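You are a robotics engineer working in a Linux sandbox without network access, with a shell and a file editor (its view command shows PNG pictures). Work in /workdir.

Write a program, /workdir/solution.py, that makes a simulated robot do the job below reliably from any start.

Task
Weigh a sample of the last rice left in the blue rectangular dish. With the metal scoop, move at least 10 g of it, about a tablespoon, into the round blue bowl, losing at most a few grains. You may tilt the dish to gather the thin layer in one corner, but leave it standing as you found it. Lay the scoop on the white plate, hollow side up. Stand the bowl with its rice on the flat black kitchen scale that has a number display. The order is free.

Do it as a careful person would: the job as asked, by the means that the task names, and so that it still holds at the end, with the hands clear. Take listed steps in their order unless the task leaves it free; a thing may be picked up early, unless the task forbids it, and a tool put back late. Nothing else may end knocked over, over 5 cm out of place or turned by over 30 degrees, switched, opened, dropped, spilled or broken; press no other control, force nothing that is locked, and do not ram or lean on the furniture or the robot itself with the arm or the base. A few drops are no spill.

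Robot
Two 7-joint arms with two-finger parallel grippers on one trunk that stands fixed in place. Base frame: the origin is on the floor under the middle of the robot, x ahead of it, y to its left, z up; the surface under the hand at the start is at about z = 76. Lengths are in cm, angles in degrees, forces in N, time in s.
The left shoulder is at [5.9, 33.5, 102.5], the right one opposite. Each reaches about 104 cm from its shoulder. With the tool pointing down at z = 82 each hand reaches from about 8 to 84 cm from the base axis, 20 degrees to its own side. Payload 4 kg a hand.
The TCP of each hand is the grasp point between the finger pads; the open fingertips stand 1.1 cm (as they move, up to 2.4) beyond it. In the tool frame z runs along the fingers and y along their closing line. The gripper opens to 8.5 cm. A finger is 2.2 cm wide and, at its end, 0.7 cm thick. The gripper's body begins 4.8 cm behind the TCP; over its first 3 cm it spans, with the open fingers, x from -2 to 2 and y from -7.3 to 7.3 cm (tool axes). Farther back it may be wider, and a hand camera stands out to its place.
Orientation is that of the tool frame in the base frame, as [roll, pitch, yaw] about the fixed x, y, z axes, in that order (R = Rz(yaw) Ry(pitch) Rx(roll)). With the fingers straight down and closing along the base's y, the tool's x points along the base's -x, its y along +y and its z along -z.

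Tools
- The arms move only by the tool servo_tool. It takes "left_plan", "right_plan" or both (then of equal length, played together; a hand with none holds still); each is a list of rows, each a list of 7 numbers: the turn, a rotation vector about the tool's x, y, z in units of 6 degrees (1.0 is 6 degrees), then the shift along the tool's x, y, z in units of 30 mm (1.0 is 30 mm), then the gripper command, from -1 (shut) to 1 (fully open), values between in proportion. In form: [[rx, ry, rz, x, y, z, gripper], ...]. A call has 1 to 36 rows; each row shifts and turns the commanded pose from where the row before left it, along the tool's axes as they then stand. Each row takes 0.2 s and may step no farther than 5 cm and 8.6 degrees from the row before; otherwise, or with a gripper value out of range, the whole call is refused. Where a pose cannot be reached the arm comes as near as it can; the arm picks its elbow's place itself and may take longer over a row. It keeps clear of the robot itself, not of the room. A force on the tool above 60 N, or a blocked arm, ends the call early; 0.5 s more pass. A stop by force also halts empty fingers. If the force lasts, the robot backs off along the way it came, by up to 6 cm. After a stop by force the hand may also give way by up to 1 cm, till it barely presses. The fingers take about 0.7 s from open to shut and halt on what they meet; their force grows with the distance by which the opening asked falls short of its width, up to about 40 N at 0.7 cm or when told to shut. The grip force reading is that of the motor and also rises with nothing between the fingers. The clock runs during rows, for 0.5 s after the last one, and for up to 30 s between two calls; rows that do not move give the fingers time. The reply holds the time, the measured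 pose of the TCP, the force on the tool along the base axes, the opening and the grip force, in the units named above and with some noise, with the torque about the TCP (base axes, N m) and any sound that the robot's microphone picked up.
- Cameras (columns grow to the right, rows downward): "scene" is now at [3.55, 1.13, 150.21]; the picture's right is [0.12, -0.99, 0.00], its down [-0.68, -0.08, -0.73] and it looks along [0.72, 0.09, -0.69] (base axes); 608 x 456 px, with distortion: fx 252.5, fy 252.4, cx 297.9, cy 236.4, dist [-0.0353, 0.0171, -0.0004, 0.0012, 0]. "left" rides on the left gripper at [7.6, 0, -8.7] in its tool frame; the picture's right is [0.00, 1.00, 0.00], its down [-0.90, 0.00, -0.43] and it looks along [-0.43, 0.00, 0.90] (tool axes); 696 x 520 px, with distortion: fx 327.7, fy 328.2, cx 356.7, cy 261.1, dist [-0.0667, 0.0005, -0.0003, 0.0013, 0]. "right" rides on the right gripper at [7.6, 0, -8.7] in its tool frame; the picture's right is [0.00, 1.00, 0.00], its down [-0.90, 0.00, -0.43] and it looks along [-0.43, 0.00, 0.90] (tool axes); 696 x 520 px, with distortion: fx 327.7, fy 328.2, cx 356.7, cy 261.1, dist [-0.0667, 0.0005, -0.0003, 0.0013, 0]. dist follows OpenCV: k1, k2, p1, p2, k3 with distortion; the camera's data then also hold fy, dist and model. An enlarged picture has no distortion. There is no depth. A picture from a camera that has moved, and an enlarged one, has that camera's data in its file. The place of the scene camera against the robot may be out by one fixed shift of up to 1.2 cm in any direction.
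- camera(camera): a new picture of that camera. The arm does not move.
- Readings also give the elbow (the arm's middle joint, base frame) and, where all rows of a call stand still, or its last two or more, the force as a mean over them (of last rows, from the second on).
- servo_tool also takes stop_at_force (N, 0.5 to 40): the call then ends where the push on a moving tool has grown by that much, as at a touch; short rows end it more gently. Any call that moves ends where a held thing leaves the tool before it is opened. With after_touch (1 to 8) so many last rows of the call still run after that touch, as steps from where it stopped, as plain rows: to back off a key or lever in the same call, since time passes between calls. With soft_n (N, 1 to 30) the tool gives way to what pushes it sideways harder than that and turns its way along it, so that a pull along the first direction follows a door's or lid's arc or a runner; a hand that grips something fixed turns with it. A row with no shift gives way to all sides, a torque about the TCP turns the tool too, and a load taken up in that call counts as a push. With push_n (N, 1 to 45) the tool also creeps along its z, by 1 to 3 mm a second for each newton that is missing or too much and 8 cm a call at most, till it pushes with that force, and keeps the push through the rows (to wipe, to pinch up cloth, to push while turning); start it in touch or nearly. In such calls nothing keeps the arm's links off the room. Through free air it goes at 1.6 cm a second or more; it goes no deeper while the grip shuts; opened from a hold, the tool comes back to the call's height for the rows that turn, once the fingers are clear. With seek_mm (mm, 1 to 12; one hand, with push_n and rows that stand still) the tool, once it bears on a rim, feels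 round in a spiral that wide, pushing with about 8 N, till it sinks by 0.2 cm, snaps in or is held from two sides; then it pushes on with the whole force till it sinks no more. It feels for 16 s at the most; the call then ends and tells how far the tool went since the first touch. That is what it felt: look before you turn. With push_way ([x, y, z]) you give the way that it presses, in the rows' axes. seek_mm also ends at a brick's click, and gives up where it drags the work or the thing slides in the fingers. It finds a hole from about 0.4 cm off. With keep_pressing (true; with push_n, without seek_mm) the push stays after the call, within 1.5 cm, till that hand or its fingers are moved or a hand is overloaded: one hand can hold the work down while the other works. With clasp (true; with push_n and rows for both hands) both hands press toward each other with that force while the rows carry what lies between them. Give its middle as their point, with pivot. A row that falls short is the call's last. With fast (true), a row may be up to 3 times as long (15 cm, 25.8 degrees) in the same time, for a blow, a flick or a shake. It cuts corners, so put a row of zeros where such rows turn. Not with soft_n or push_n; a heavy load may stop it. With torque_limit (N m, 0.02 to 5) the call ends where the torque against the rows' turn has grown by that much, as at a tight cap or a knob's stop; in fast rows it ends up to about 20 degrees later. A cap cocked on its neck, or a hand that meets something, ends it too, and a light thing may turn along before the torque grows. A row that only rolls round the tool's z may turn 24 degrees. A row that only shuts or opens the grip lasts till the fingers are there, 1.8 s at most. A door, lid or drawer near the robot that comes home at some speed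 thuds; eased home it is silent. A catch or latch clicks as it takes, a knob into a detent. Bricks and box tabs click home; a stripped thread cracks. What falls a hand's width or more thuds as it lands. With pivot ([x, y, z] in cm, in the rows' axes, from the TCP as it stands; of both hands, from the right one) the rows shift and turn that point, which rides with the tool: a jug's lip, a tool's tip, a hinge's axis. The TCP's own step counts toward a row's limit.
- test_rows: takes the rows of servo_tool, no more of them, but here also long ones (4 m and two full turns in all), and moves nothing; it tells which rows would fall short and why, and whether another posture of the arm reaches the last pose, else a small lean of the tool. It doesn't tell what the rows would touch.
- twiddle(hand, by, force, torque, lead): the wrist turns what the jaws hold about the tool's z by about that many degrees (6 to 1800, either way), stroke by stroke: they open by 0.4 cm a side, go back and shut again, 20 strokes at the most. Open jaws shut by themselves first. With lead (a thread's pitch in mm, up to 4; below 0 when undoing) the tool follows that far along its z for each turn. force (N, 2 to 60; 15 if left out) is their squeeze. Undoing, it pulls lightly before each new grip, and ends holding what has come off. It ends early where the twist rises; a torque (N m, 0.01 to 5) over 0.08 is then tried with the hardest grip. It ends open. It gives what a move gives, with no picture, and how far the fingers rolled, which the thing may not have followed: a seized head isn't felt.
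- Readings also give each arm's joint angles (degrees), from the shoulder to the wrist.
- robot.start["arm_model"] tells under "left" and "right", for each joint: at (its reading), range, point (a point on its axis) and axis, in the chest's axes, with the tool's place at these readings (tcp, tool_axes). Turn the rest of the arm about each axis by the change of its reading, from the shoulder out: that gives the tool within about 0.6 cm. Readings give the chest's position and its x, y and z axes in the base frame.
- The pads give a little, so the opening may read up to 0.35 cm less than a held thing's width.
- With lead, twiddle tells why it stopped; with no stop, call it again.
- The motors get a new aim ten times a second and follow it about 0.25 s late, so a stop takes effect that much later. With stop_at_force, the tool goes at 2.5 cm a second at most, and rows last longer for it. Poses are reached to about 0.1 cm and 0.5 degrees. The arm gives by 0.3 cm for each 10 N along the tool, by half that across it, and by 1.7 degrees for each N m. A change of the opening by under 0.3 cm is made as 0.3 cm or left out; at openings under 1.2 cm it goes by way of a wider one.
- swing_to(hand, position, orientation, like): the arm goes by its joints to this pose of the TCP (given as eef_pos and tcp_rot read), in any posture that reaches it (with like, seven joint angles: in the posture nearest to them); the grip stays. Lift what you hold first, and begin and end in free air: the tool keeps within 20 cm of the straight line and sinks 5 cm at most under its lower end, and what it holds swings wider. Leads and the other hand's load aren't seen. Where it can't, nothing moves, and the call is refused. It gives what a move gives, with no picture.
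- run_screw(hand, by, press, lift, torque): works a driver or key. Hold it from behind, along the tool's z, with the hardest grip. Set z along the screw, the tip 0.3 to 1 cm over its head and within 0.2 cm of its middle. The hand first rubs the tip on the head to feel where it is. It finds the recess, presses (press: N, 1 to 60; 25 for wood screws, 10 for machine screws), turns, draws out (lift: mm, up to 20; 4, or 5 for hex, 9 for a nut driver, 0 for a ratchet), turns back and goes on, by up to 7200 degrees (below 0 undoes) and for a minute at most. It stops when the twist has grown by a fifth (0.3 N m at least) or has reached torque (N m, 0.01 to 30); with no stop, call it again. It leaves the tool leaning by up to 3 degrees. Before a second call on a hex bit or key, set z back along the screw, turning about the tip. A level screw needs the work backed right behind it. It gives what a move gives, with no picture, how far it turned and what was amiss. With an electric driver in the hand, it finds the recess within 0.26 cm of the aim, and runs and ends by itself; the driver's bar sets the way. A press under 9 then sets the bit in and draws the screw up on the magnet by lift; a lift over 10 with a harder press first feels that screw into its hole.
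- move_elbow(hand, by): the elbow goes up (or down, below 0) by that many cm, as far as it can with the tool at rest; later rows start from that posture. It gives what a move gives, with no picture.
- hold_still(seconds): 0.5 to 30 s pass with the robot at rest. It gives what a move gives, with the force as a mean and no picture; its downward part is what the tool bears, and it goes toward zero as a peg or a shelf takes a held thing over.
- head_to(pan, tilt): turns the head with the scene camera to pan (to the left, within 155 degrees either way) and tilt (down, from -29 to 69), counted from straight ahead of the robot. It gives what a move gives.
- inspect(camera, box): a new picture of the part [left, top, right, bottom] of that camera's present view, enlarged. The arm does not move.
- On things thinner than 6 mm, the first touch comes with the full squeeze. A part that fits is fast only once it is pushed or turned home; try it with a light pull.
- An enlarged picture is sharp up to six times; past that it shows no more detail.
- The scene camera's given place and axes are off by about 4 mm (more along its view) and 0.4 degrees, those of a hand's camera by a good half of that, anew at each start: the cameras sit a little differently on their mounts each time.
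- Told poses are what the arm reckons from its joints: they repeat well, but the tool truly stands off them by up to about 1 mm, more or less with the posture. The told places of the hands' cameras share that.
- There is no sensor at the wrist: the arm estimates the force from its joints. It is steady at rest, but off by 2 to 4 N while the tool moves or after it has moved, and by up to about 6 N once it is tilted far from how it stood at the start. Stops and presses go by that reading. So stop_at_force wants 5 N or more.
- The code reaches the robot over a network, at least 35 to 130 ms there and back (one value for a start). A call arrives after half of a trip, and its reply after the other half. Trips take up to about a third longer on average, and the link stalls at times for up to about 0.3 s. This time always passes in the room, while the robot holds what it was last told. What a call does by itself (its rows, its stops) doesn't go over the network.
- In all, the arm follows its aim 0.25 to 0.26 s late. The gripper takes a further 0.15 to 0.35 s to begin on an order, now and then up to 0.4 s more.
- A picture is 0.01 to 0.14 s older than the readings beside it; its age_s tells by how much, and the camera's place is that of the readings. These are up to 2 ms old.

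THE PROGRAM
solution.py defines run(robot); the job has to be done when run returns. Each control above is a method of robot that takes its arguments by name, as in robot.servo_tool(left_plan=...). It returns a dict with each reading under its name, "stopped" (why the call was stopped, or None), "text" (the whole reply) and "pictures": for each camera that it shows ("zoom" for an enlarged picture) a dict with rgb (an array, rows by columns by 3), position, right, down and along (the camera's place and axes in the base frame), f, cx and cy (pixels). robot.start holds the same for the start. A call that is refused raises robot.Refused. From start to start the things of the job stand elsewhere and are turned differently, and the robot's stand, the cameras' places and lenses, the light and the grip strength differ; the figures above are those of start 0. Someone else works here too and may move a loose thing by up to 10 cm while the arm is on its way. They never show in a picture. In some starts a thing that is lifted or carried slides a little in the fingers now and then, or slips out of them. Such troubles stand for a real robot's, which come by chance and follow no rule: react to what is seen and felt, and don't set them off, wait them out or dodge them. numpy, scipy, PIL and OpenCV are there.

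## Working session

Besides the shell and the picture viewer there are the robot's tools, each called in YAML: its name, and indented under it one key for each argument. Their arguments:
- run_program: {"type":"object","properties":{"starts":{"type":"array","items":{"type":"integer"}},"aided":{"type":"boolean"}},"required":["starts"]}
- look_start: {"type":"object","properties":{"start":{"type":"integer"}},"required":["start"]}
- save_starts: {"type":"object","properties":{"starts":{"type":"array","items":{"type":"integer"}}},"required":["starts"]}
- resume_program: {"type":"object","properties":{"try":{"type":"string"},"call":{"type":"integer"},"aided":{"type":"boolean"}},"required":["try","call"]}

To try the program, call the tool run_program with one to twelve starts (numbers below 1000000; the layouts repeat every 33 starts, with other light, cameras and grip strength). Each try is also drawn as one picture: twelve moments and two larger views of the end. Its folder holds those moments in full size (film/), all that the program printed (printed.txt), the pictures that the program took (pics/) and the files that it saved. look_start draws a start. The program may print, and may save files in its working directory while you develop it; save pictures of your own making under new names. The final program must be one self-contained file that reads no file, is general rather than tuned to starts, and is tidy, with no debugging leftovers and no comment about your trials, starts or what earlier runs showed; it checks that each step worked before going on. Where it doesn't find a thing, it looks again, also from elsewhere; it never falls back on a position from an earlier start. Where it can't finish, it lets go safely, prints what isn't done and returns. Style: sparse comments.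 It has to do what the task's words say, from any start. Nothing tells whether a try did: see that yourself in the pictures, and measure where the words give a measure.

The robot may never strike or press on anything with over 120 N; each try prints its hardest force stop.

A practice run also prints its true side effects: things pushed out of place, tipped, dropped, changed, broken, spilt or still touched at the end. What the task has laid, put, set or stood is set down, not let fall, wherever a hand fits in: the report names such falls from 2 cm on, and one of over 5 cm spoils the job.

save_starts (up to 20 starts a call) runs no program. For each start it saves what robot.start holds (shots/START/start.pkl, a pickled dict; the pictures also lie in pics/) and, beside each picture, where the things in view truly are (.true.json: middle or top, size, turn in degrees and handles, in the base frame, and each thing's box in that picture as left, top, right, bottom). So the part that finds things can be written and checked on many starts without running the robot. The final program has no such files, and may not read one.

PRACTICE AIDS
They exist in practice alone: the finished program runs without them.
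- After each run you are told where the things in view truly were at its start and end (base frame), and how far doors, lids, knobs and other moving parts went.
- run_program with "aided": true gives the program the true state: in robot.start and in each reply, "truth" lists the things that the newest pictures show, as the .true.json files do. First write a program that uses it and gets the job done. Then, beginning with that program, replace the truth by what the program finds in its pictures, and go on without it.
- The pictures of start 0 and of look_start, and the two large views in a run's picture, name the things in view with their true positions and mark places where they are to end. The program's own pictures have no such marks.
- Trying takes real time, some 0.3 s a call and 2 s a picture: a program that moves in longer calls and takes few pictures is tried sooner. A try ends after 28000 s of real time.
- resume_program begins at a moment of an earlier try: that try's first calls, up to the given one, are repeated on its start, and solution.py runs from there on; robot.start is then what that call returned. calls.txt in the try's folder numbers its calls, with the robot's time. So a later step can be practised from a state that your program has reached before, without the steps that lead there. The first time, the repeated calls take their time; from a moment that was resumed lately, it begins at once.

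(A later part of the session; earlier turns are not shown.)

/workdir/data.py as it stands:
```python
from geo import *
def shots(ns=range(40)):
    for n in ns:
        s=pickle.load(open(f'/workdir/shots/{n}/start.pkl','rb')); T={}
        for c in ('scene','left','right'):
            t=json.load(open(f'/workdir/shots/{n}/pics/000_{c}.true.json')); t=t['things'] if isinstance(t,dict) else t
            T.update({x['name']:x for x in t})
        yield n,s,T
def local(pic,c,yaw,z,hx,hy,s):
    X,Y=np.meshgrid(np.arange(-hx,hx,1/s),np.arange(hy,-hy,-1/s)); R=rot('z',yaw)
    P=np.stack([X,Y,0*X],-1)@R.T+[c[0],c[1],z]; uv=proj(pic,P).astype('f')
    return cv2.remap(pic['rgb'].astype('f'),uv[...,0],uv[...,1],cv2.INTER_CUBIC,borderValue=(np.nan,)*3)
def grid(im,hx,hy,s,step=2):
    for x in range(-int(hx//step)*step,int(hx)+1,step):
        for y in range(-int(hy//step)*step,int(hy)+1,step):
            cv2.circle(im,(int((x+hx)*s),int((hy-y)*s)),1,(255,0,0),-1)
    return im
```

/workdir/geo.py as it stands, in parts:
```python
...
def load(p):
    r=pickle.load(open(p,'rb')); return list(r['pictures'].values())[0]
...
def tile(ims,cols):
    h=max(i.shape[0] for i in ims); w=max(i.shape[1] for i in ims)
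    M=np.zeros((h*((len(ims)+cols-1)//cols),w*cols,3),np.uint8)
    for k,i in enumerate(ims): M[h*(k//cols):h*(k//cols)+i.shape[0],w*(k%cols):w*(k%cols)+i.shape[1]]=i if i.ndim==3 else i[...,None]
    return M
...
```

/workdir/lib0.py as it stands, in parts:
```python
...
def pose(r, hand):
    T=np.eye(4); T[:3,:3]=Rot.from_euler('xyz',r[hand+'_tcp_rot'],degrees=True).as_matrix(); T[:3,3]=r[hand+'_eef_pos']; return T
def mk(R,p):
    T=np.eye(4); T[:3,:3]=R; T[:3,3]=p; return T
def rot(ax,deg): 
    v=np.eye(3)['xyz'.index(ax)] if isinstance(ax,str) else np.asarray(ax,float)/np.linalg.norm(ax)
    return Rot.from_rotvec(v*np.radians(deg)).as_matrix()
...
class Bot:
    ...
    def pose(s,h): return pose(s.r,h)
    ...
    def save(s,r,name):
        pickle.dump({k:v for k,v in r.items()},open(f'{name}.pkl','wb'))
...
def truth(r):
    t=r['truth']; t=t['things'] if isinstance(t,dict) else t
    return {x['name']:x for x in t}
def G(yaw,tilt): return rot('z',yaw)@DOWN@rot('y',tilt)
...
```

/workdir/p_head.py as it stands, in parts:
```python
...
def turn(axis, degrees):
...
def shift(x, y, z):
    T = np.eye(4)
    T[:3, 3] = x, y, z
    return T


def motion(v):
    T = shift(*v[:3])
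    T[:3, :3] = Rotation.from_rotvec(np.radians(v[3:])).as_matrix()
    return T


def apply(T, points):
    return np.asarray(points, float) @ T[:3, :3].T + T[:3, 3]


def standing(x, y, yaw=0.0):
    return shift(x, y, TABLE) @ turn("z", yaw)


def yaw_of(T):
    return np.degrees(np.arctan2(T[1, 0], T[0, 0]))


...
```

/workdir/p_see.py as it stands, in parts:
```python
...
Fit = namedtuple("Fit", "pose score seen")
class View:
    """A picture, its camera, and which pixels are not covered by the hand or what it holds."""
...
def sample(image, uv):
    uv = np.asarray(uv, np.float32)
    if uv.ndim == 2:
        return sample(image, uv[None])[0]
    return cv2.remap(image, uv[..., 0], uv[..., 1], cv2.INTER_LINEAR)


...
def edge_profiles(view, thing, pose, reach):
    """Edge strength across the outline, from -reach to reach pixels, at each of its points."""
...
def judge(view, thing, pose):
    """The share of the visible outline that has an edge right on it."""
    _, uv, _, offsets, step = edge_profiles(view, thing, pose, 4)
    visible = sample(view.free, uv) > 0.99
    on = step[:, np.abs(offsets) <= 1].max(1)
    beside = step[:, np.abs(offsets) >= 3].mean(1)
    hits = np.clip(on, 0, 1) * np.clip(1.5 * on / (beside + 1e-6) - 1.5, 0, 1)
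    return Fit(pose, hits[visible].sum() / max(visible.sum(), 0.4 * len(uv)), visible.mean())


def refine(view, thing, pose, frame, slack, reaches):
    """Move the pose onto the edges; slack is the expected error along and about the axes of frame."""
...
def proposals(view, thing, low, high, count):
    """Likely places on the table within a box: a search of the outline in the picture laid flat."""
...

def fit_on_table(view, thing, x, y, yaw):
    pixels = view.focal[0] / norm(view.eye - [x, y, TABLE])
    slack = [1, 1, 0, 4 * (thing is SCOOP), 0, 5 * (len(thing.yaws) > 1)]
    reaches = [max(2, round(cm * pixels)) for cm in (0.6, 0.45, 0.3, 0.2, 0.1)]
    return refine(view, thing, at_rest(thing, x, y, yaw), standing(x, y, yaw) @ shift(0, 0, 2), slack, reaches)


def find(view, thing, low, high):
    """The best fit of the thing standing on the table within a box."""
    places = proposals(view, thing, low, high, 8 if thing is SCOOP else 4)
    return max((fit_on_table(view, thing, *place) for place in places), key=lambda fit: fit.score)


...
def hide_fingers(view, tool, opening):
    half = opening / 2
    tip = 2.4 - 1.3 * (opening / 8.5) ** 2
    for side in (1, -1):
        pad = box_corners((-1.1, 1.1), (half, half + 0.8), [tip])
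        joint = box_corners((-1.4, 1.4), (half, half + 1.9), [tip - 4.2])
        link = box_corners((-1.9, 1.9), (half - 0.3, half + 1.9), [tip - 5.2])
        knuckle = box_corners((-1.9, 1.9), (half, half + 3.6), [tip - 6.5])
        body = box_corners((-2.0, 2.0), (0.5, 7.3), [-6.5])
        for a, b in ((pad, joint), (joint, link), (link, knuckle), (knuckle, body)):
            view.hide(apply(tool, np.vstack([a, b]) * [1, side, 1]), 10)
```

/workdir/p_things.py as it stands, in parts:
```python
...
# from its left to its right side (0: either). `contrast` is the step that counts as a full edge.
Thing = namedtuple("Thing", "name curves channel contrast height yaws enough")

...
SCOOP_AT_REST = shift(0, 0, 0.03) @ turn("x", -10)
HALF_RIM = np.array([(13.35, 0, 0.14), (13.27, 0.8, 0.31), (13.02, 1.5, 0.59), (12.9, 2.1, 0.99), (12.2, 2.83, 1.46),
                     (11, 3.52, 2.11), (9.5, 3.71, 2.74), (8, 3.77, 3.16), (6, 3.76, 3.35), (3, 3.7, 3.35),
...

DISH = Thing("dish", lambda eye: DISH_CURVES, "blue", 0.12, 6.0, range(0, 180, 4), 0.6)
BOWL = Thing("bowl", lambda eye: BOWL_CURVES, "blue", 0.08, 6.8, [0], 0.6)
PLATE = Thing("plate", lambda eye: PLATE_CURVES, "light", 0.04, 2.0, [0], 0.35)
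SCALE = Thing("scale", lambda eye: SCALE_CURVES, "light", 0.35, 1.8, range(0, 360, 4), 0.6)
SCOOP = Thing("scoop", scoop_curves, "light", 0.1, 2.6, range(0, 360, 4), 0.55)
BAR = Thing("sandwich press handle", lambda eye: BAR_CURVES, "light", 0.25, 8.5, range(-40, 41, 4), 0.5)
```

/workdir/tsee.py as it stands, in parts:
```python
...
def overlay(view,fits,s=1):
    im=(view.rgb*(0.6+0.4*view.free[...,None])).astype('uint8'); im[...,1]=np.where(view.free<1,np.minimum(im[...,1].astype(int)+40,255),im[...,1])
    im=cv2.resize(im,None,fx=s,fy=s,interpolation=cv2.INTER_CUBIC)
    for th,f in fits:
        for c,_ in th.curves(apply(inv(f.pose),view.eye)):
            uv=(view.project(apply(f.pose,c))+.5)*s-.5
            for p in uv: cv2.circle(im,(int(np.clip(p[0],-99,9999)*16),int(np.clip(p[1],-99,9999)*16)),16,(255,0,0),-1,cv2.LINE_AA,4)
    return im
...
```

View /workdir/v/a.png

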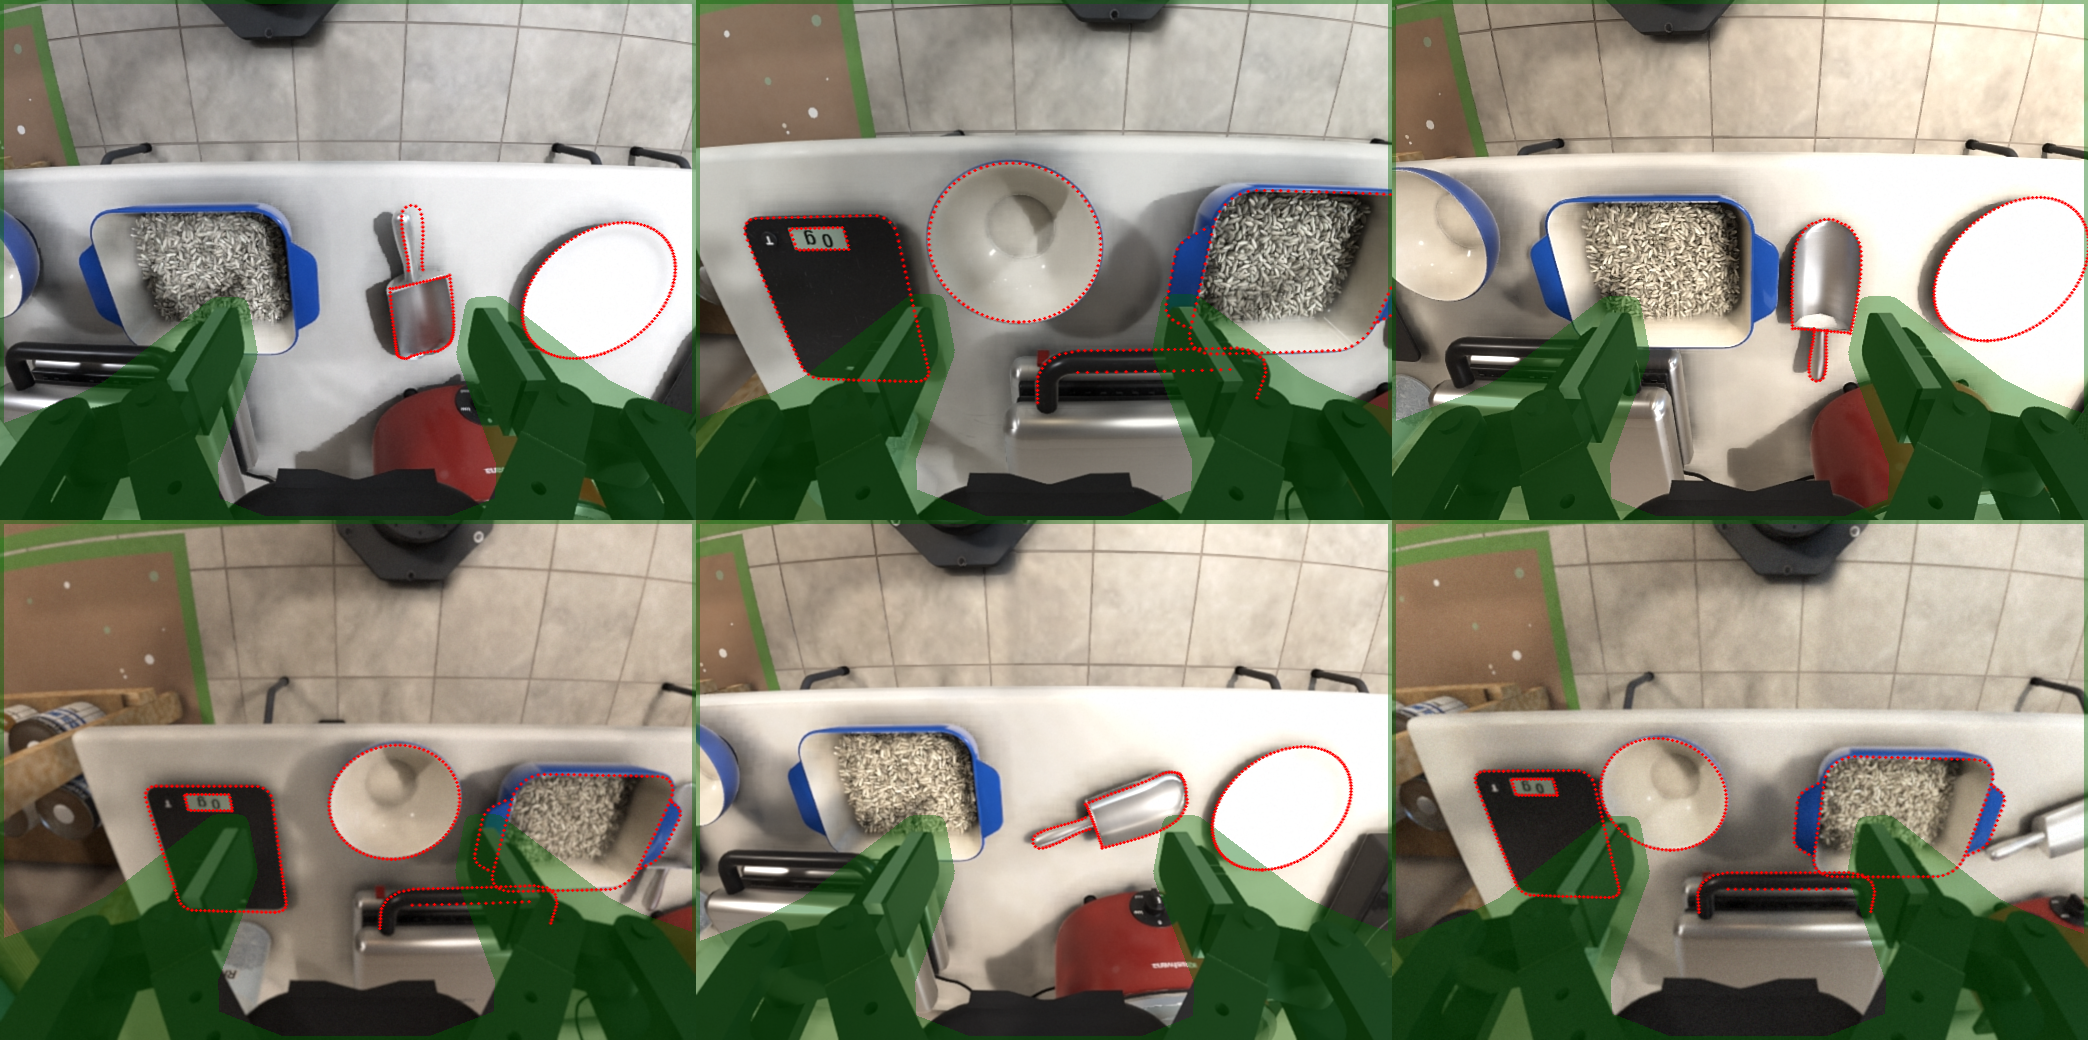

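```bash
cd /workdir && python3 - <<'E'
s=open('p_see.py').read()
s=s.replace('''    _, uv, _, offsets, step = edge_profiles(view, thing, pose, 4)
    visible = sample(view.free, uv) > 0.99
    on = step[:, np.abs(offsets) <= 1].max(1)
    beside = step[:, np.abs(offsets) >= 3].mean(1)
    hits = np.clip(on, 0, 1) * np.clip(1.5 * on / (beside + 1e-6) - 1.5, 0, 1)
    return Fit(pose, hits[visible].sum() / max(visible.sum(), 0.4 * len(uv)), visible.mean())
''','''    near = max(1, round(thing.rough * view.focal[0] / norm(view.eye - pose[:3, 3])))
    _, uv, _, offsets, step = edge_profiles(view, thing, pose, near + 4)
    visible = sample(view.free, uv) > 0.99
    on = step[:, np.abs(offsets) <= near].max(1)
    beside = step[:, np.abs(offsets) >= near + 2].mean(1)
    hits = np.clip(on, 0, 1) * np.clip(on / (beside + 1e-6) - 1, 0, 1)
    return Fit(pose, hits[visible].sum() / (0.75 * visible.sum() + 0.25 * len(uv)), visible.mean())
''')
s=s.replace('''    places = proposals(view, thing, low, high, 8 if thing is SCOOP else 4)
    return max((fit_on_table(view, thing, *place) for place in places), key=lambda fit: fit.score)
''','''    best = best_of(fit_on_table(view, thing, *place) for place in proposals(view, thing, low, high, 5))
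    if thing is SCOOP:
        middle = standing(*best.pose[:2, 3], yaw_of(best.pose)) @ shift(6, 0, 0)
        nearby = [middle @ shift(0, side, 0) @ turn("z", a) @ shift(-6, 0, 0)
                  for side in (-0.5, 0, 0.5) for a in (-7, -3.5, 0, 3.5, 7)]
        best = best_of([best] + [fit_on_table(view, thing, *T[:2, 3], yaw_of(T), (0.3, 0.2, 0.1)) for T in nearby])
    return best
''')
s=s.replace('''def fit_on_table(view, thing, x, y, yaw):''','''def best_of(fits):
    return max(fits, key=lambda fit: fit.score)


def fit_on_table(view, thing, x, y, yaw, reaches=(0.6, 0.45, 0.3, 0.2, 0.1)):''').replace("for cm in (0.6, 0.45, 0.3, 0.2, 0.1)]","for cm in reaches]")
s=s.replace('''    half = opening / 2
''','''    view.free[-60:] = 0
    half = opening / 2
''').replace("(half, half + 1.9), [tip - 4.2]","(half, half + 1.5), [tip - 4.0]").replace("(half - 0.3, half + 1.9), [tip - 5.2]","(half - 0.3, half + 1.5), [tip - 5.2]").replace("[1, side, 1]), 10)","[1, side, 1]), 8)")
open('p_see.py','w').write(s)
s=open('p_things.py').read()
s=s.replace('"name curves channel contrast height yaws enough"','"name curves channel contrast rough height yaws enough"')
s=s.replace('"blue", 0.12,','"blue", 0.12, 0.15,').replace('"blue", 0.08,','"blue", 0.08, 0.2,').replace('"light", 0.04,','"light", 0.04, 0.2,').replace('"light", 0.35,','"light", 0.35, 0.15,').replace('"light", 0.1,','"light", 0.1, 0.06,').replace('"light", 0.25,','"light", 0.25, 0.15,')
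open('p_things.py','w').write(s)
E
python3 tsee.py "(13,19,37)"
```

```text
 0 | pla 0.72 0.82  -0.2  -0.3    0  | sco 0.82 1.00  -0.3  -0.2   -1  | dis 0.80 0.53  -0.2  -0.1   -0  | bow 0.82 1.00  -0.3  -0.1    0  | sca 0.84 0.72  -0.2  -0.1    0  | san 0.80 0.49  -0.3  -0.2    0 
 1 | pla 0.53 0.89  -0.1  -0.2    0  | sco 0.91 1.00  -0.1   0.2   -0  | dis 0.80 0.66  -0.2  -0.5   -1  | bow 0.64 1.00  -0.1  -0.0    0  | sca 0.87 0.81  -0.2   0.3    0  | san 0.77 0.45  -0.3   0.3   -2 
 2 | pla 0.65 0.80   0.1  -0.6    0  | sco 0.81 0.96   0.3  -0.3    3  | dis 0.91 0.85  -0.4  -0.2   -1  | bow 0.68 0.88  -0.3  -0.2    0  | sca 0.81 0.69   nan   nan  nan  | san 0.91 0.78  -0.6  -0.1   -0 
 3 | pla 0.65 0.82  -0.4  -0.0    0  | sco 0.78 1.00  -0.4  -0.1   -2  | dis 0.69 0.41   0.3   0.1   -0  | bow 0.62 0.85   0.2   0.0    0  | sca 0.91 0.82   0.0  -0.1   -0  | san 0.60 0.47   0.1  -2.7    4*
 4 | pla 0.82 0.53  -0.1   0.1    0  | sco 0.80 0.88  -0.5  -0.4    2  | dis 0.86 0.64   0.2  -0.4   -1  | bow 0.67 1.00   0.0  -0.5    0  | sca 0.72 0.49   nan   nan  nan  | san 0.81 0.74   nan   nan  nan 
 5 | pla 0.86 1.00  -0.2  -0.1    0  | sco 0.88 1.00  -0.0   0.1   -0  | dis 0.68 0.50  -0.1  -0.3   -1  | bow 0.67 1.00  -0.0  -0.0    0  | sca 0.73 0.84   0.0   0.3    0  | san 0.76 0.49  -0.2   0.1   -1 
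 6 | pla 0.77 0.66  -0.3   0.1    0  | sco 0.91 1.00  -0.1  -0.1    1  | dis 0.81 0.64  -0.1   0.2   -1  | bow 0.77 1.00  -0.0  -0.2    0  | sca 0.80 0.84  -0.1  -0.3    0  | san 0.76 0.56   0.1   0.0    0 
 7 | pla 0.89 1.00   0.1  -0.3    0  | sco 0.73 1.00   0.0  -0.3    0  | dis 0.89 0.82   0.2   0.1   -0  | bow 0.76 1.00   0.2   0.2    0  | sca 0.85 0.71   0.1   0.6    1  | san 0.84 0.56   0.1   0.2   -0 
 8 | pla 0.67 0.93  -0.0  -0.4    0  | sco 0.82 1.00   0.1  -0.5   -1  | dis 0.90 0.74  -0.1  -0.4   -1  | bow 0.72 1.00   0.0  -0.4    0  | sca 0.85 0.65   0.1  -0.4    1  | san 0.87 0.63   0.1  -0.3   -1 
 9 | pla 0.66 0.76  -0.0  -0.1    0  | sco 0.87 1.00   0.3  -0.1   -0  | dis 0.93 0.83   0.0  -0.0   -0  | bow 0.58 1.00   0.1   0.0    0  | sca 0.87 0.62   0.1   0.5    1  | san 0.90 0.70  -0.1   0.1   -0 
10 | pla 0.57 0.79   0.2  -0.4    0  | sco 0.75 1.00   0.3  -0.6    1  | dis 0.78 0.83   0.0  -0.1   -0  | bow 0.68 1.00  -0.1  -0.3    0  | sca 0.84 0.63  -0.1  -0.6   -0  | san 0.90 0.73   0.2  -0.4   -1 
11 | pla 0.68 1.00   0.0  -0.4    0  | sco 0.78 0.82  -0.2  -0.3   -1  | dis 0.81 0.71  -0.3   0.1    0  | bow 0.70 1.00  -0.1   0.0    0  | sca 0.92 0.84   0.0  -0.1    0  | san 0.75 0.59  -0.1   0.2    0 
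12 | pla 0.76 0.87  -0.3  -0.3    0  | sco 0.81 1.00  -0.3  -0.3   -2  | dis 0.89 0.71  -0.0  -0.2   -1  | bow 0.68 1.00  -0.1  -0.1    0  | sca 0.81 0.65  -0.2   0.1    0  | san 0.87 0.63  -0.1  -0.1   -1 
13 | pla 0.86 0.78  -0.1   0.2    0  | sco 0.82 0.85   0.3  -0.2   -1  | dis 0.80 0.65   0.4   0.3   -0  | bow 0.69 1.00   0.4   0.1    0  | sca 0.86 0.84   0.4  -0.1    0  | san 0.76 0.56   0.5   0.2    0 
14 | pla 0.55 0.79   5.2 -47.7    0* | sco 0.80 0.82   0.7  -0.2   -1  | dis 0.69 0.49  -0.0  -0.1    0  | bow 0.64 1.00  -0.1   0.2    0  | sca 0.88 0.84  -0.3   0.1   -1  | san 0.68 0.44  -0.3   0.2   -1 
15 | pla 0.82 0.54   0.3  -0.0    0  | sco 0.78 0.54   0.3  -0.0    0  | dis 0.93 0.85  -0.2  -0.0   -1  | bow 0.61 0.77  -0.0   0.1    0  | sca 0.86 0.67  -0.0   0.4    1  | san 0.90 0.74  -0.2   0.2   -0 
16 | pla 0.68 0.80  -0.5  -0.3    0  | sco 0.82 1.00  -0.2  -0.3    1  | dis 0.70 0.45  -0.0  -0.0   -1  | bow 0.70 0.92  -0.2  -0.0    0  | sca 0.87 0.69  -0.2  -0.1    0  | san 0.79 0.53  -0.0  -0.1   -0 
17 | pla 0.58 0.53  -0.2  -0.1    0  | sco 0.90 1.00  -0.1  -0.1   -1  | dis 0.91 0.83   0.0  -0.3   -1  | bow 0.64 1.00  -0.0  -0.1    0  | sca 0.90 0.80  -0.1  -0.1   -0  | san 0.83 0.60   nan   nan  nan 
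18 | pla 0.83 1.00  -0.2  -0.0    0  | sco 0.93 1.00  -0.3   0.1    0  | dis 0.75 0.57   0.1  -0.2   -0  | bow 0.78 1.00   0.1  -0.2    0  | sca 0.86 0.72   0.2  -0.3    0  | san 0.82 0.59   0.2  -0.1   -0 
19 | pla 0.83 0.69   0.0   0.2    0  | sco 0.84 1.00   0.0   0.1   -1  | dis 0.82 0.62  -0.0  -0.4   -1  | bow 0.81 1.00   0.0  -0.3    0  | sca 0.76 0.84  -0.1   0.0    1  | san 0.78 0.53  -0.1  -0.2   -1 
20 | pla 0.74 0.72  -0.0  -0.3    0  | sco 0.82 0.93   0.1  -0.2   -1  | dis 0.71 0.72  -0.5   0.5    0  | bow 0.73 1.00  -0.5   0.1    0  | sca 0.81 0.74  -0.4  -0.1    0  | san 0.83 0.63  -0.2   0.1    1 
21 | pla 0.81 0.81  -0.2  -0.6    0  | sco 0.82 1.00   0.2  -0.3   -1  | dis 0.70 0.49   0.0  -0.5   -1  | bow 0.71 1.00  -0.0  -0.3    0  | sca 0.87 0.70  -0.0  -0.2    0  | san 0.80 0.49   0.0  -0.3   -1 
22 | pla 0.83 0.89  -0.1  -0.2    0  | sco 0.84 1.00   0.0  -0.2   -1  | dis 0.77 0.54  -0.2   0.0    0  | bow 0.64 0.83  -0.1   0.1    0  | sca 0.95 0.84  -0.0   0.1    1  | san 0.65 0.53  -0.3   0.4   -1 
23 | pla 0.83 0.60  -0.2  -0.1    0  | sco 0.85 1.00  -0.1  -0.1   -0  | dis 0.82 0.62  -0.2   0.1    0  | bow 0.70 1.00  -0.4   0.1    0  | sca 0.84 0.70  -0.4  -0.1    0  | san 0.80 0.49  -0.2   0.1   -1 
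24 | pla 0.82 0.54   0.0  -0.2    0  | sco 0.79 0.92   0.2   0.0    0  | dis 0.93 0.83   0.2  -0.3   -1  | bow 0.68 1.00   0.4  -0.2    0  | sca 0.87 0.65   0.3   0.0    0  | san 0.89 0.67   0.2  -0.1   -0 
25 | pla 0.92 0.99  -0.2  -0.4    0  | sco 0.86 1.00   0.0  -0.4    0  | dis 0.87 0.68   0.1   0.1   -0  | bow 0.66 1.00   0.1   0.1    0  | sca 0.86 0.81   0.0   0.3   -0  | san 0.69 0.60   3.8  -2.8   -2*
26 | pla 0.78 0.64  -0.2   0.2    0  | sco 0.86 1.00   0.1   0.1    1  | dis 0.88 0.74  -0.2  -0.0   -1  | bow 0.60 1.00   0.1   0.2    0  | sca 0.76 0.80   0.2   0.5    0  | san 0.84 0.56  -0.0   0.3   -1 
27 | pla 0.83 0.68   0.0   0.0    0  | sco 0.84 1.00   0.3  -0.0    1  | dis 0.84 0.68  -0.2   0.1   -0  | bow 0.58 1.00  -0.2   0.2    0  | sca 0.86 0.81  -0.3   0.3   -0  | san 0.69 0.52   nan   nan  nan 
28 | pla 0.88 0.82   0.1  -0.0    0  | sco 0.83 1.00   0.1  -0.2    0  | dis 0.65 0.51   0.3   0.4   -1  | bow 0.69 1.00   0.2   0.1    0  | sca 0.87 0.70   0.2  -0.3    0  | san 0.78 0.59   0.6   0.0   -1 
29 | pla 0.88 0.75  -0.2  -0.4    0  | sco 0.76 0.89   0.1  -0.2   -2  | dis 0.60 0.43   0.5   0.2   -1  | bow 0.64 0.96   0.3   0.0    0  | sca 0.88 0.74   0.3  -0.1    0  | san 0.72 0.45   0.4   0.1    1 
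30 | pla 0.75 0.63   0.3  -0.2    0  | sco 0.62 0.85   0.4  -0.6   -4  | dis 0.67 0.38  -0.2   0.3   -1  | bow 0.71 0.78  -0.2   0.1    0  | sca 0.93 0.79  -0.2  -0.1    1  | san 0.38 1.00 -14.4 -33.2    2*
31 | pla 0.83 0.59  -0.2  -0.4    0  | sco 0.92 0.91  -0.1  -0.2    0  | dis 0.92 0.82   0.3   0.2   -0  | bow 0.81 1.00   0.2   0.0    0  | sca 0.88 0.64   nan   nan  nan  | san 0.90 0.70   nan   nan  nan 
32 | pla 0.76 0.90   0.1  -0.2    0  | sco 0.88 1.00   0.1   0.0   -1  | dis 0.95 0.89   0.1   0.3   -0  | bow 0.78 1.00   0.2   0.2    0  | sca 0.89 0.75   0.2   0.4    1  | san 0.87 0.63   0.3   0.2   -1 
33 | pla 0.84 0.99  -0.1   0.1    0  | sco 0.75 0.67  -0.3  -0.3   -1  | dis 0.55 0.49  -0.0  -0.5   -1  | bow 0.60 1.00   0.1  -0.1    0  | sca 0.80 0.70  -0.0   0.7    2  | san 0.79 0.48  -0.4  -0.1   -0 
34 | pla 0.87 0.81  -0.3  -0.0    0  | sco 0.93 1.00  -0.1   0.0    0  | dis 0.67 0.65  -0.0  -0.1   -1  | bow 0.71 1.00  -0.0   0.1    0  | sca 0.94 0.85  -0.3   0.3   -0  | san 0.79 0.66  -0.3   0.3   -2 
35 | pla 0.81 0.80  -0.6  -0.8    0  | sco 0.89 0.94  -0.6  -0.4   -1  | dis 0.71 0.47  -0.5   0.1   -0  | bow 0.74 1.00  -0.3  -0.1    0  | sca 0.83 0.72  -0.1  -0.1    1  | san 0.79 0.52  -0.3   0.1    1 
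36 | pla 0.80 0.75  -0.3   0.1    0  | sco 0.90 1.00  -0.2  -0.1   -1  | dis 0.72 0.47   0.3  -0.1    0  | bow 0.66 1.00   0.3  -0.0    0  | sca 0.89 0.70   0.3   0.1    0  | san 0.78 0.47   0.4   0.2   -2 
37 | pla 0.55 0.34  -0.1  -0.4    0  | sco 0.84 1.00  -0.1  -0.0   -1  | dis 0.70 0.40  -0.0  -0.1    0  | bow 0.78 1.00   0.0  -0.3    0  | sca 0.84 0.76   0.0  -0.3    1  | san 0.64 0.45   4.2  -0.2   -1*
38 | pla 0.90 0.70  -0.3   0.0    0  | sco 0.88 1.00  -0.2   0.2   -0  | dis 0.75 0.48  -0.3  -0.1    1  | bow 0.74 1.00  -0.2  -0.1    0  | sca 0.86 0.83  -0.1  -0.2    0  | san 0.70 0.47  -0.3  -0.0    0 
39 | pla 0.80 0.71   0.0  -0.1    0  | sco 0.78 1.00   0.0  -0.0    0  | dis 0.84 0.83   0.4  -0.2   -0  | bow 0.69 1.00   0.2  -0.3    0  | sca 0.81 0.83   0.2  -0.2   -0  | san 0.84 0.59   0.3  -0.1   -0 
{'plate': 0.055600753000000225, 'scoop': 0.15722827100000103, 'dish': 0.0868080770000006, 'bowl': 0.05829106399999873, 'scale': 0.12981249199999922, 'sandwich press handle': 0.06248006799999928}
```

View /workdir/v/a.png

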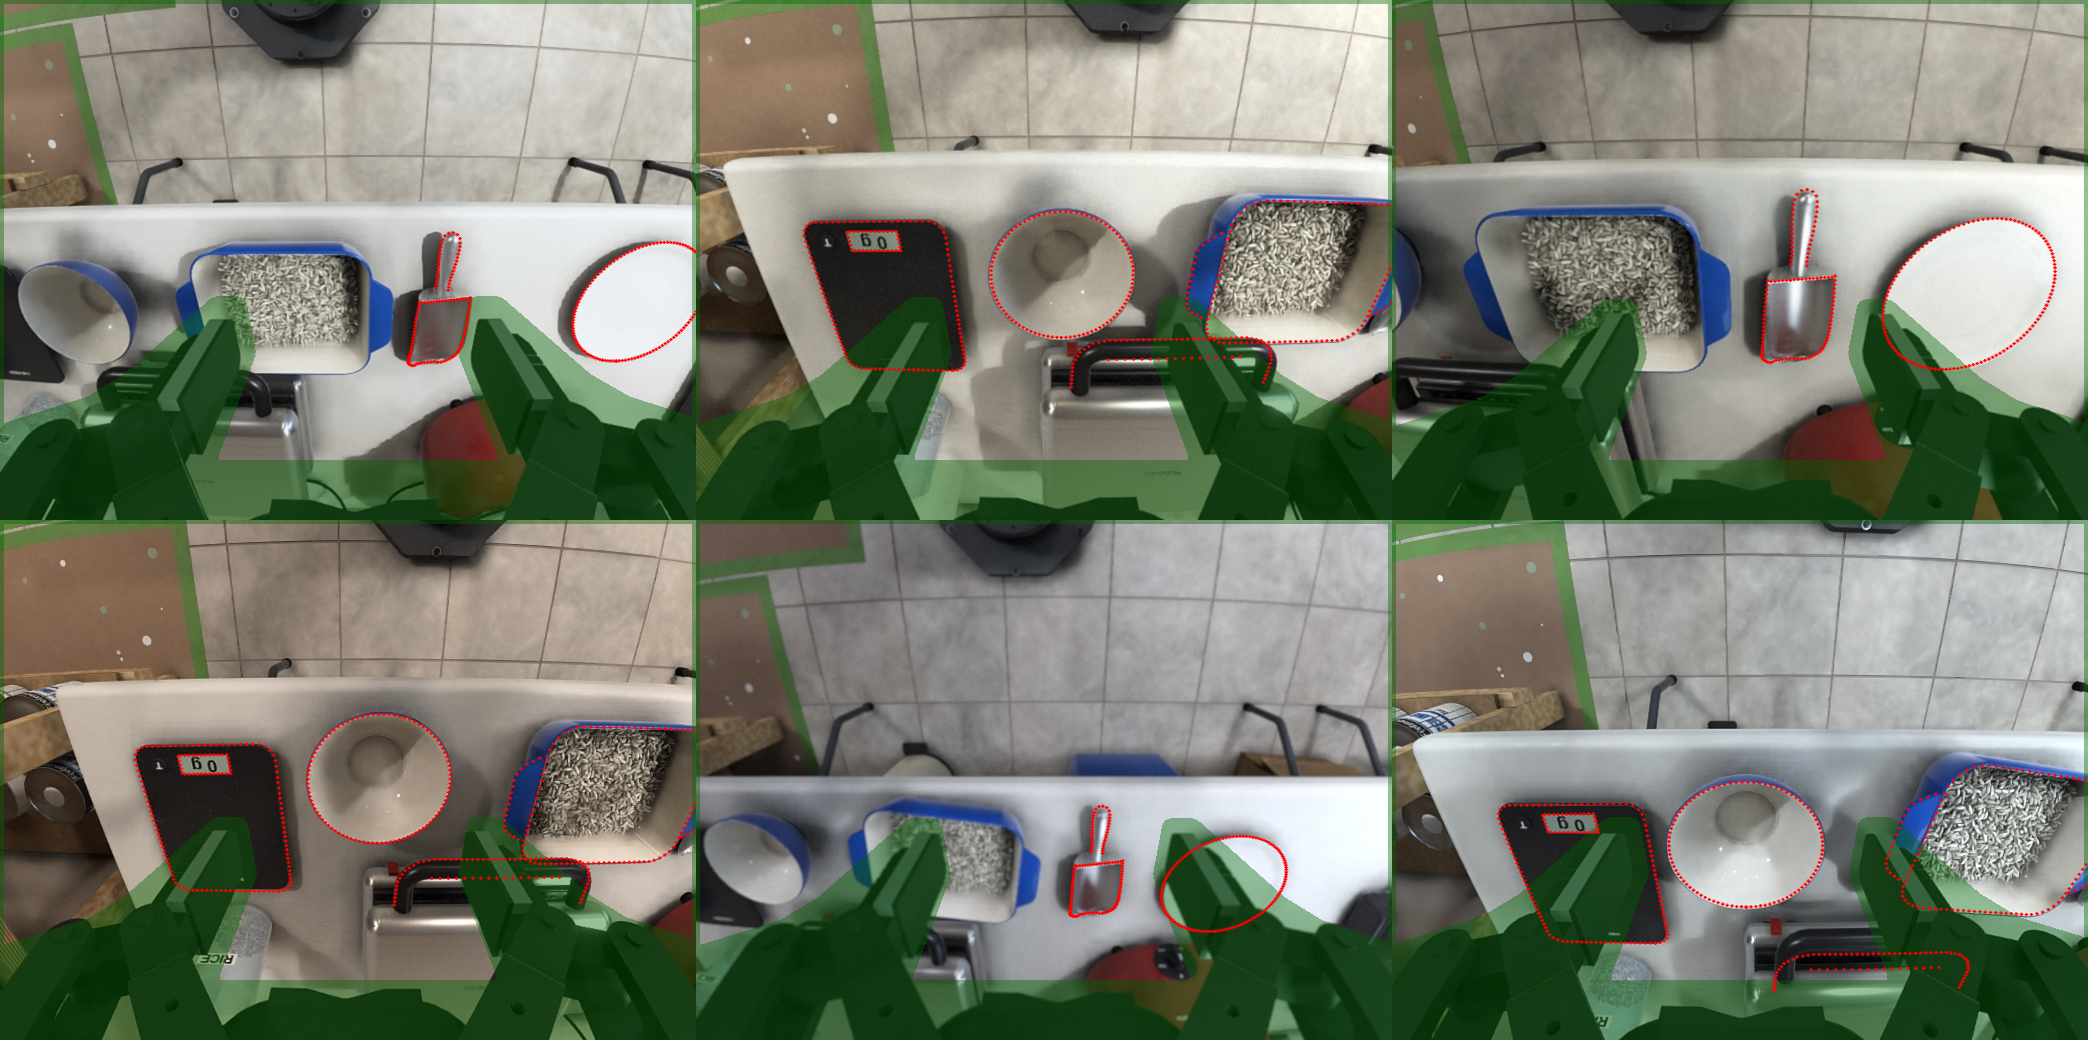

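```bash
cd /workdir && cat >> p_see.py <<'E'
def fit_held_scoop(view, expected):
    """The scoop near its expected pose, allowing for sag and slide in the fingers."""
    def settle(pose, reaches):
        return refine(view, SCOOP, pose, pose @ PINCH, [0.7, 0.15, 0.5, 6, 6, 1.5], reaches)

    def varied(pose, moves):
        return [pose @ PINCH @ motion(move) @ inv(PINCH) for move in moves]

    starts = varied(expected, [(x, 0, 0, 0, sag, 0) for x in (-1, 0, 1) for sag in range(-18, 31, 6)])
    best = best_of(settle(pose, (14, 9, 6, 4, 3)) for pose in starts)
    for _ in range(2):
        moves = [s * np.array(m) for s in (-1, 1) for m in
                 [(0.4, 0, 0, 0, 0, 0), (0, 0, 0.4, 0, 2, 0), (0, 0, 0, 7, 0, 0), (0, 0, 0, 0, 3, 0)]]
        best = best_of([best] + [settle(pose, (7, 5, 3, 2)) for pose in varied(best.pose, moves)])
    return best


E
python3 - <<'E'
s=open('/workdir/p_things.py').read()
s=s.replace("HALF_RIM = np","PINCH = shift(-2.4, 0, 2.1)\nHALF_RIM = np",1)
open('/workdir/p_things.py','w').write(s)
E
cat > thand.py <<'E'
from tsee import *
import glob
S0=pickle.load(open('/workdir/shots/0/start.pkl','rb'))
def campose(p):
    T=np.eye(4); T[:3,:3]=np.c_[p['right'],p['down'],p['along']]; T[:3,3]=p['position']; return T
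MOUNT=inv(rpose(S0,'left'))@campose(S0['pictures']['left'])
from lib0 import G,mk,rot
R0=G(180,52); gp=np.array([57.75-2.4,22-0.05,78.12]); tcp=gp-R0[:,2]*0.8
TS=mk(rot('x',-10),[57.75,22-0.45,76.03]); TG=mk(R0,tcp); GRIP=inv(TG)@TS
if __name__=='__main__':
  ims=[]
  for f in [f'runs/005_start{n}/{k}.pkl' for n in (7,8,11) for k in ('shut','lifted','above','in','pushed','raised','over','poured')]+[f'runs/008_start7/{k}.pkl' for k in 'abcdefg']:
    try: r=pickle.load(open(f,'rb'))
    except FileNotFoundError: continue
    p=r['pictures']['left']; v=View(p); tool=campose(p)@inv(MOUNT); hide_fingers(v,tool,2.0)
    t0=time.process_time(); fit=fit_held_scoop(v,tool@GRIP); dt=time.process_time()-t0
    D=inv(tool@GRIP@PINCH)@fit.pose@PINCH; t=truth(r).get('flour scoop')
    c=apply(fit.pose@inv(SCOOP_AT_REST),[[2.25,0.45,2.07],[-4.35,0.4,2.5]])
    print('%-28s %.2f %.2f'%(f[5:],fit.score,fit.seen),np.round(D[:3,3],2),np.round(Rotation.from_matrix(D[:3,:3]).as_rotvec(degrees=True),1),'err',np.round(c[0]-t['centre'],1) if t else '',np.round(c[1]-t['handles'][0],1) if t else '','%.2fs'%dt)
    ims.append(overlay(v,[(SCOOP,fit)])[20:470,200:510])
  save('v/a.png',tile(ims,7))
E
python3 thand.py
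```

```text
005_start7/shut.pkl          0.84 0.70 [ 0.07 -0.11  0.  ] [0.7 1.3 0.9] err [-0.  -0.3 -0.1] [-0.  -0.2  0.1] 0.27s
005_start7/lifted.pkl        0.82 0.70 [ 0.1  -0.06 -0.08] [1.5 0.9 0.7] err [ 0.1 -0.2 -0.1] [-0.  -0.2  0.1] 0.30s
005_start7/above.pkl         0.73 0.72 [-0.03 -0.07 -0.33] [ 2.4 -0.7  0.5] err [-0.1  0.2 -0.1] [-0.1  0.2 -0.2] 0.28s
005_start7/in.pkl            0.69 0.71 [-0.1  -0.12 -0.17] [ 2.5 -0.7  0.5] err [-0.2  0.2  0. ] [-0.2  0.2  0.1] 0.28s
005_start7/pushed.pkl        0.75 0.73 [ 0.06 -0.16 -0.04] [ 0.4 -0.6  0.8] err [-0.1  0.  -0.1] [-0.1  0.1  0. ] 0.28s
005_start7/raised.pkl        0.74 0.74 [-0.14 -0.03 -0.76] [ 3.5 11.2  1.7] err [-0.1 -0.  -0.3] [-0.1 -0.  -0.3] 0.26s
005_start8/shut.pkl          0.82 0.70 [ 0.04  0.05 -0.13] [-1.3 -0.8  0.5] err [-0.1 -0.  -0.2] [-0.1  0.  -0.1] 0.29s
005_start8/lifted.pkl        0.80 0.70 [ 0.14  0.22 -0.34] [1.3 4.3 0.6] err [ 0.1  0.  -0.1] [ 0.   0.2 -0.2] 0.27s
005_start8/above.pkl         0.70 0.79 [ 0.31  0.48 -0.79] [-5.9 -1.2 -2.7] err [-0.  -0.4 -0.1] [ 0.5  0.3 -0.7] 0.28s
005_start8/in.pkl            0.68 0.70 [-0.01  0.11 -0.17] [-0.5  1.4  0.5] err [-0.   0.1 -0. ] [0.1 0.1 0. ] 0.26s
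005_start8/pushed.pkl        0.75 0.70 [ 0.14  0.14 -0.04] [ 1.1  1.1 -0. ] err [-0.  -0.1 -0.1] [ 0.1 -0.1  0.1] 0.27s
005_start8/raised.pkl        0.78 0.70 [-0.12  0.21 -0.76] [-0.5 15.6  3.2] err [-0.  -0.1 -0.1] [ 0.  -0.  -0.1] 0.30s
005_start8/over.pkl          0.58 0.84 [1.59 0.32 0.45] [ 2.9 28.1  0.7] err [ 0.8 -1.8  0.7] [ 1.7 -1.6  2.7] 0.29s
005_start8/poured.pkl        0.43 0.69 [-1.36 -0.38  0.16] [-3.4 -7.8  5.2] err [-0.5 -1.1  1.8] [ 0.1 -1.1  2.5] 0.29s
005_start11/shut.pkl         0.84 0.70 [-0.02  0.16  0.02] [1.3 1.3 0.4] err [-0.1  0.1 -0.2] [-0.1  0.2  0. ] 0.27s
005_start11/lifted.pkl       0.83 0.70 [ 0.03  0.17 -0.05] [0.3 0.4 0.5] err [-0.1  0.1 -0.1] [-0.   0.2 -0.1] 0.31s
005_start11/above.pkl        0.74 0.76 [-0.06  0.36 -0.12] [ 1.8 -0.3 -1.4] err [-0.   0.1 -0.1] [ 0.3  0.1 -0.1] 0.26s
005_start11/in.pkl           0.72 0.70 [-0.21  0.13 -0.1 ] [-0.6 -0.7  0.7] err [-0.1  0.1  0. ] [ 0.   0.2 -0. ] 0.29s
005_start11/pushed.pkl       0.74 0.70 [-0.39 -0.2   0.63] [2.1 1.3 0.9] err [-0.4  0.1  0.5] [-0.3  0.1  0.7] 0.29s
005_start11/raised.pkl       0.72 0.70 [-0.18  0.15 -0.26] [2.4 6.  1.7] err [-0.1 -0.1 -0.1] [-0.  0. -0.] 0.27s
005_start11/over.pkl         0.69 0.70 [-0.13  0.19 -0.24] [2.7 6.5 1.4] err [-0.   0.1 -0.1] [ 0.   0.2 -0. ] 0.29s
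005_start11/poured.pkl       0.79 0.70 [-0.22  0.28 -0.48] [4.  5.4 0.7] err [-0.1  0.2 -0.1] [-0.   0.3 -0.1] 0.28s
008_start7/a.pkl             0.70 0.70 [-0.3   0.01 -0.66] [ 5.9 10.2  3.5] err [-0.2 -0.1 -0.2] [-0.2 -0.1 -0.1] 0.28s
008_start7/b.pkl             0.71 0.70 [-0.04 -0.07 -0.09] [ 9.6 -3.4  0.3] err [-0.  -0.3 -0.1] [-0.1 -0.3  0. ] 0.31s
008_start7/c.pkl             0.79 0.70 [-0.1  -0.06 -0.01] [10.4 -3.4 -0.8] err [ 0.  -0.3  0.1] [-0.  -0.1  0.2] 0.27s
008_start7/d.pkl             0.77 0.70 [-0.12 -0.1  -0.03] [11.6 -4.  -0.9] err [ 0.1 -0.3  0.1] [ 0.1 -0.2  0.2] 0.29s
008_start7/e.pkl             0.78 0.72 [-0.09 -0.16  0.02] [11.3 -3.7 -0.6] err [ 0.1 -0.2  0.1] [ 0.2 -0.1  0.2] 0.27s
008_start7/f.pkl             0.80 0.70 [-0.11 -0.08 -0.  ] [10.9 -3.6 -1.3] err [ 0.2 -0.2  0.1] [ 0.1 -0.   0.2] 0.29s
008_start7/g.pkl             0.86 0.70 [-0.09 -0.07 -0.06] [11.2 -4.  -1.3] err [ 0.3 -0.2  0.1] [ 0.1 -0.1  0.2] 0.26s
```

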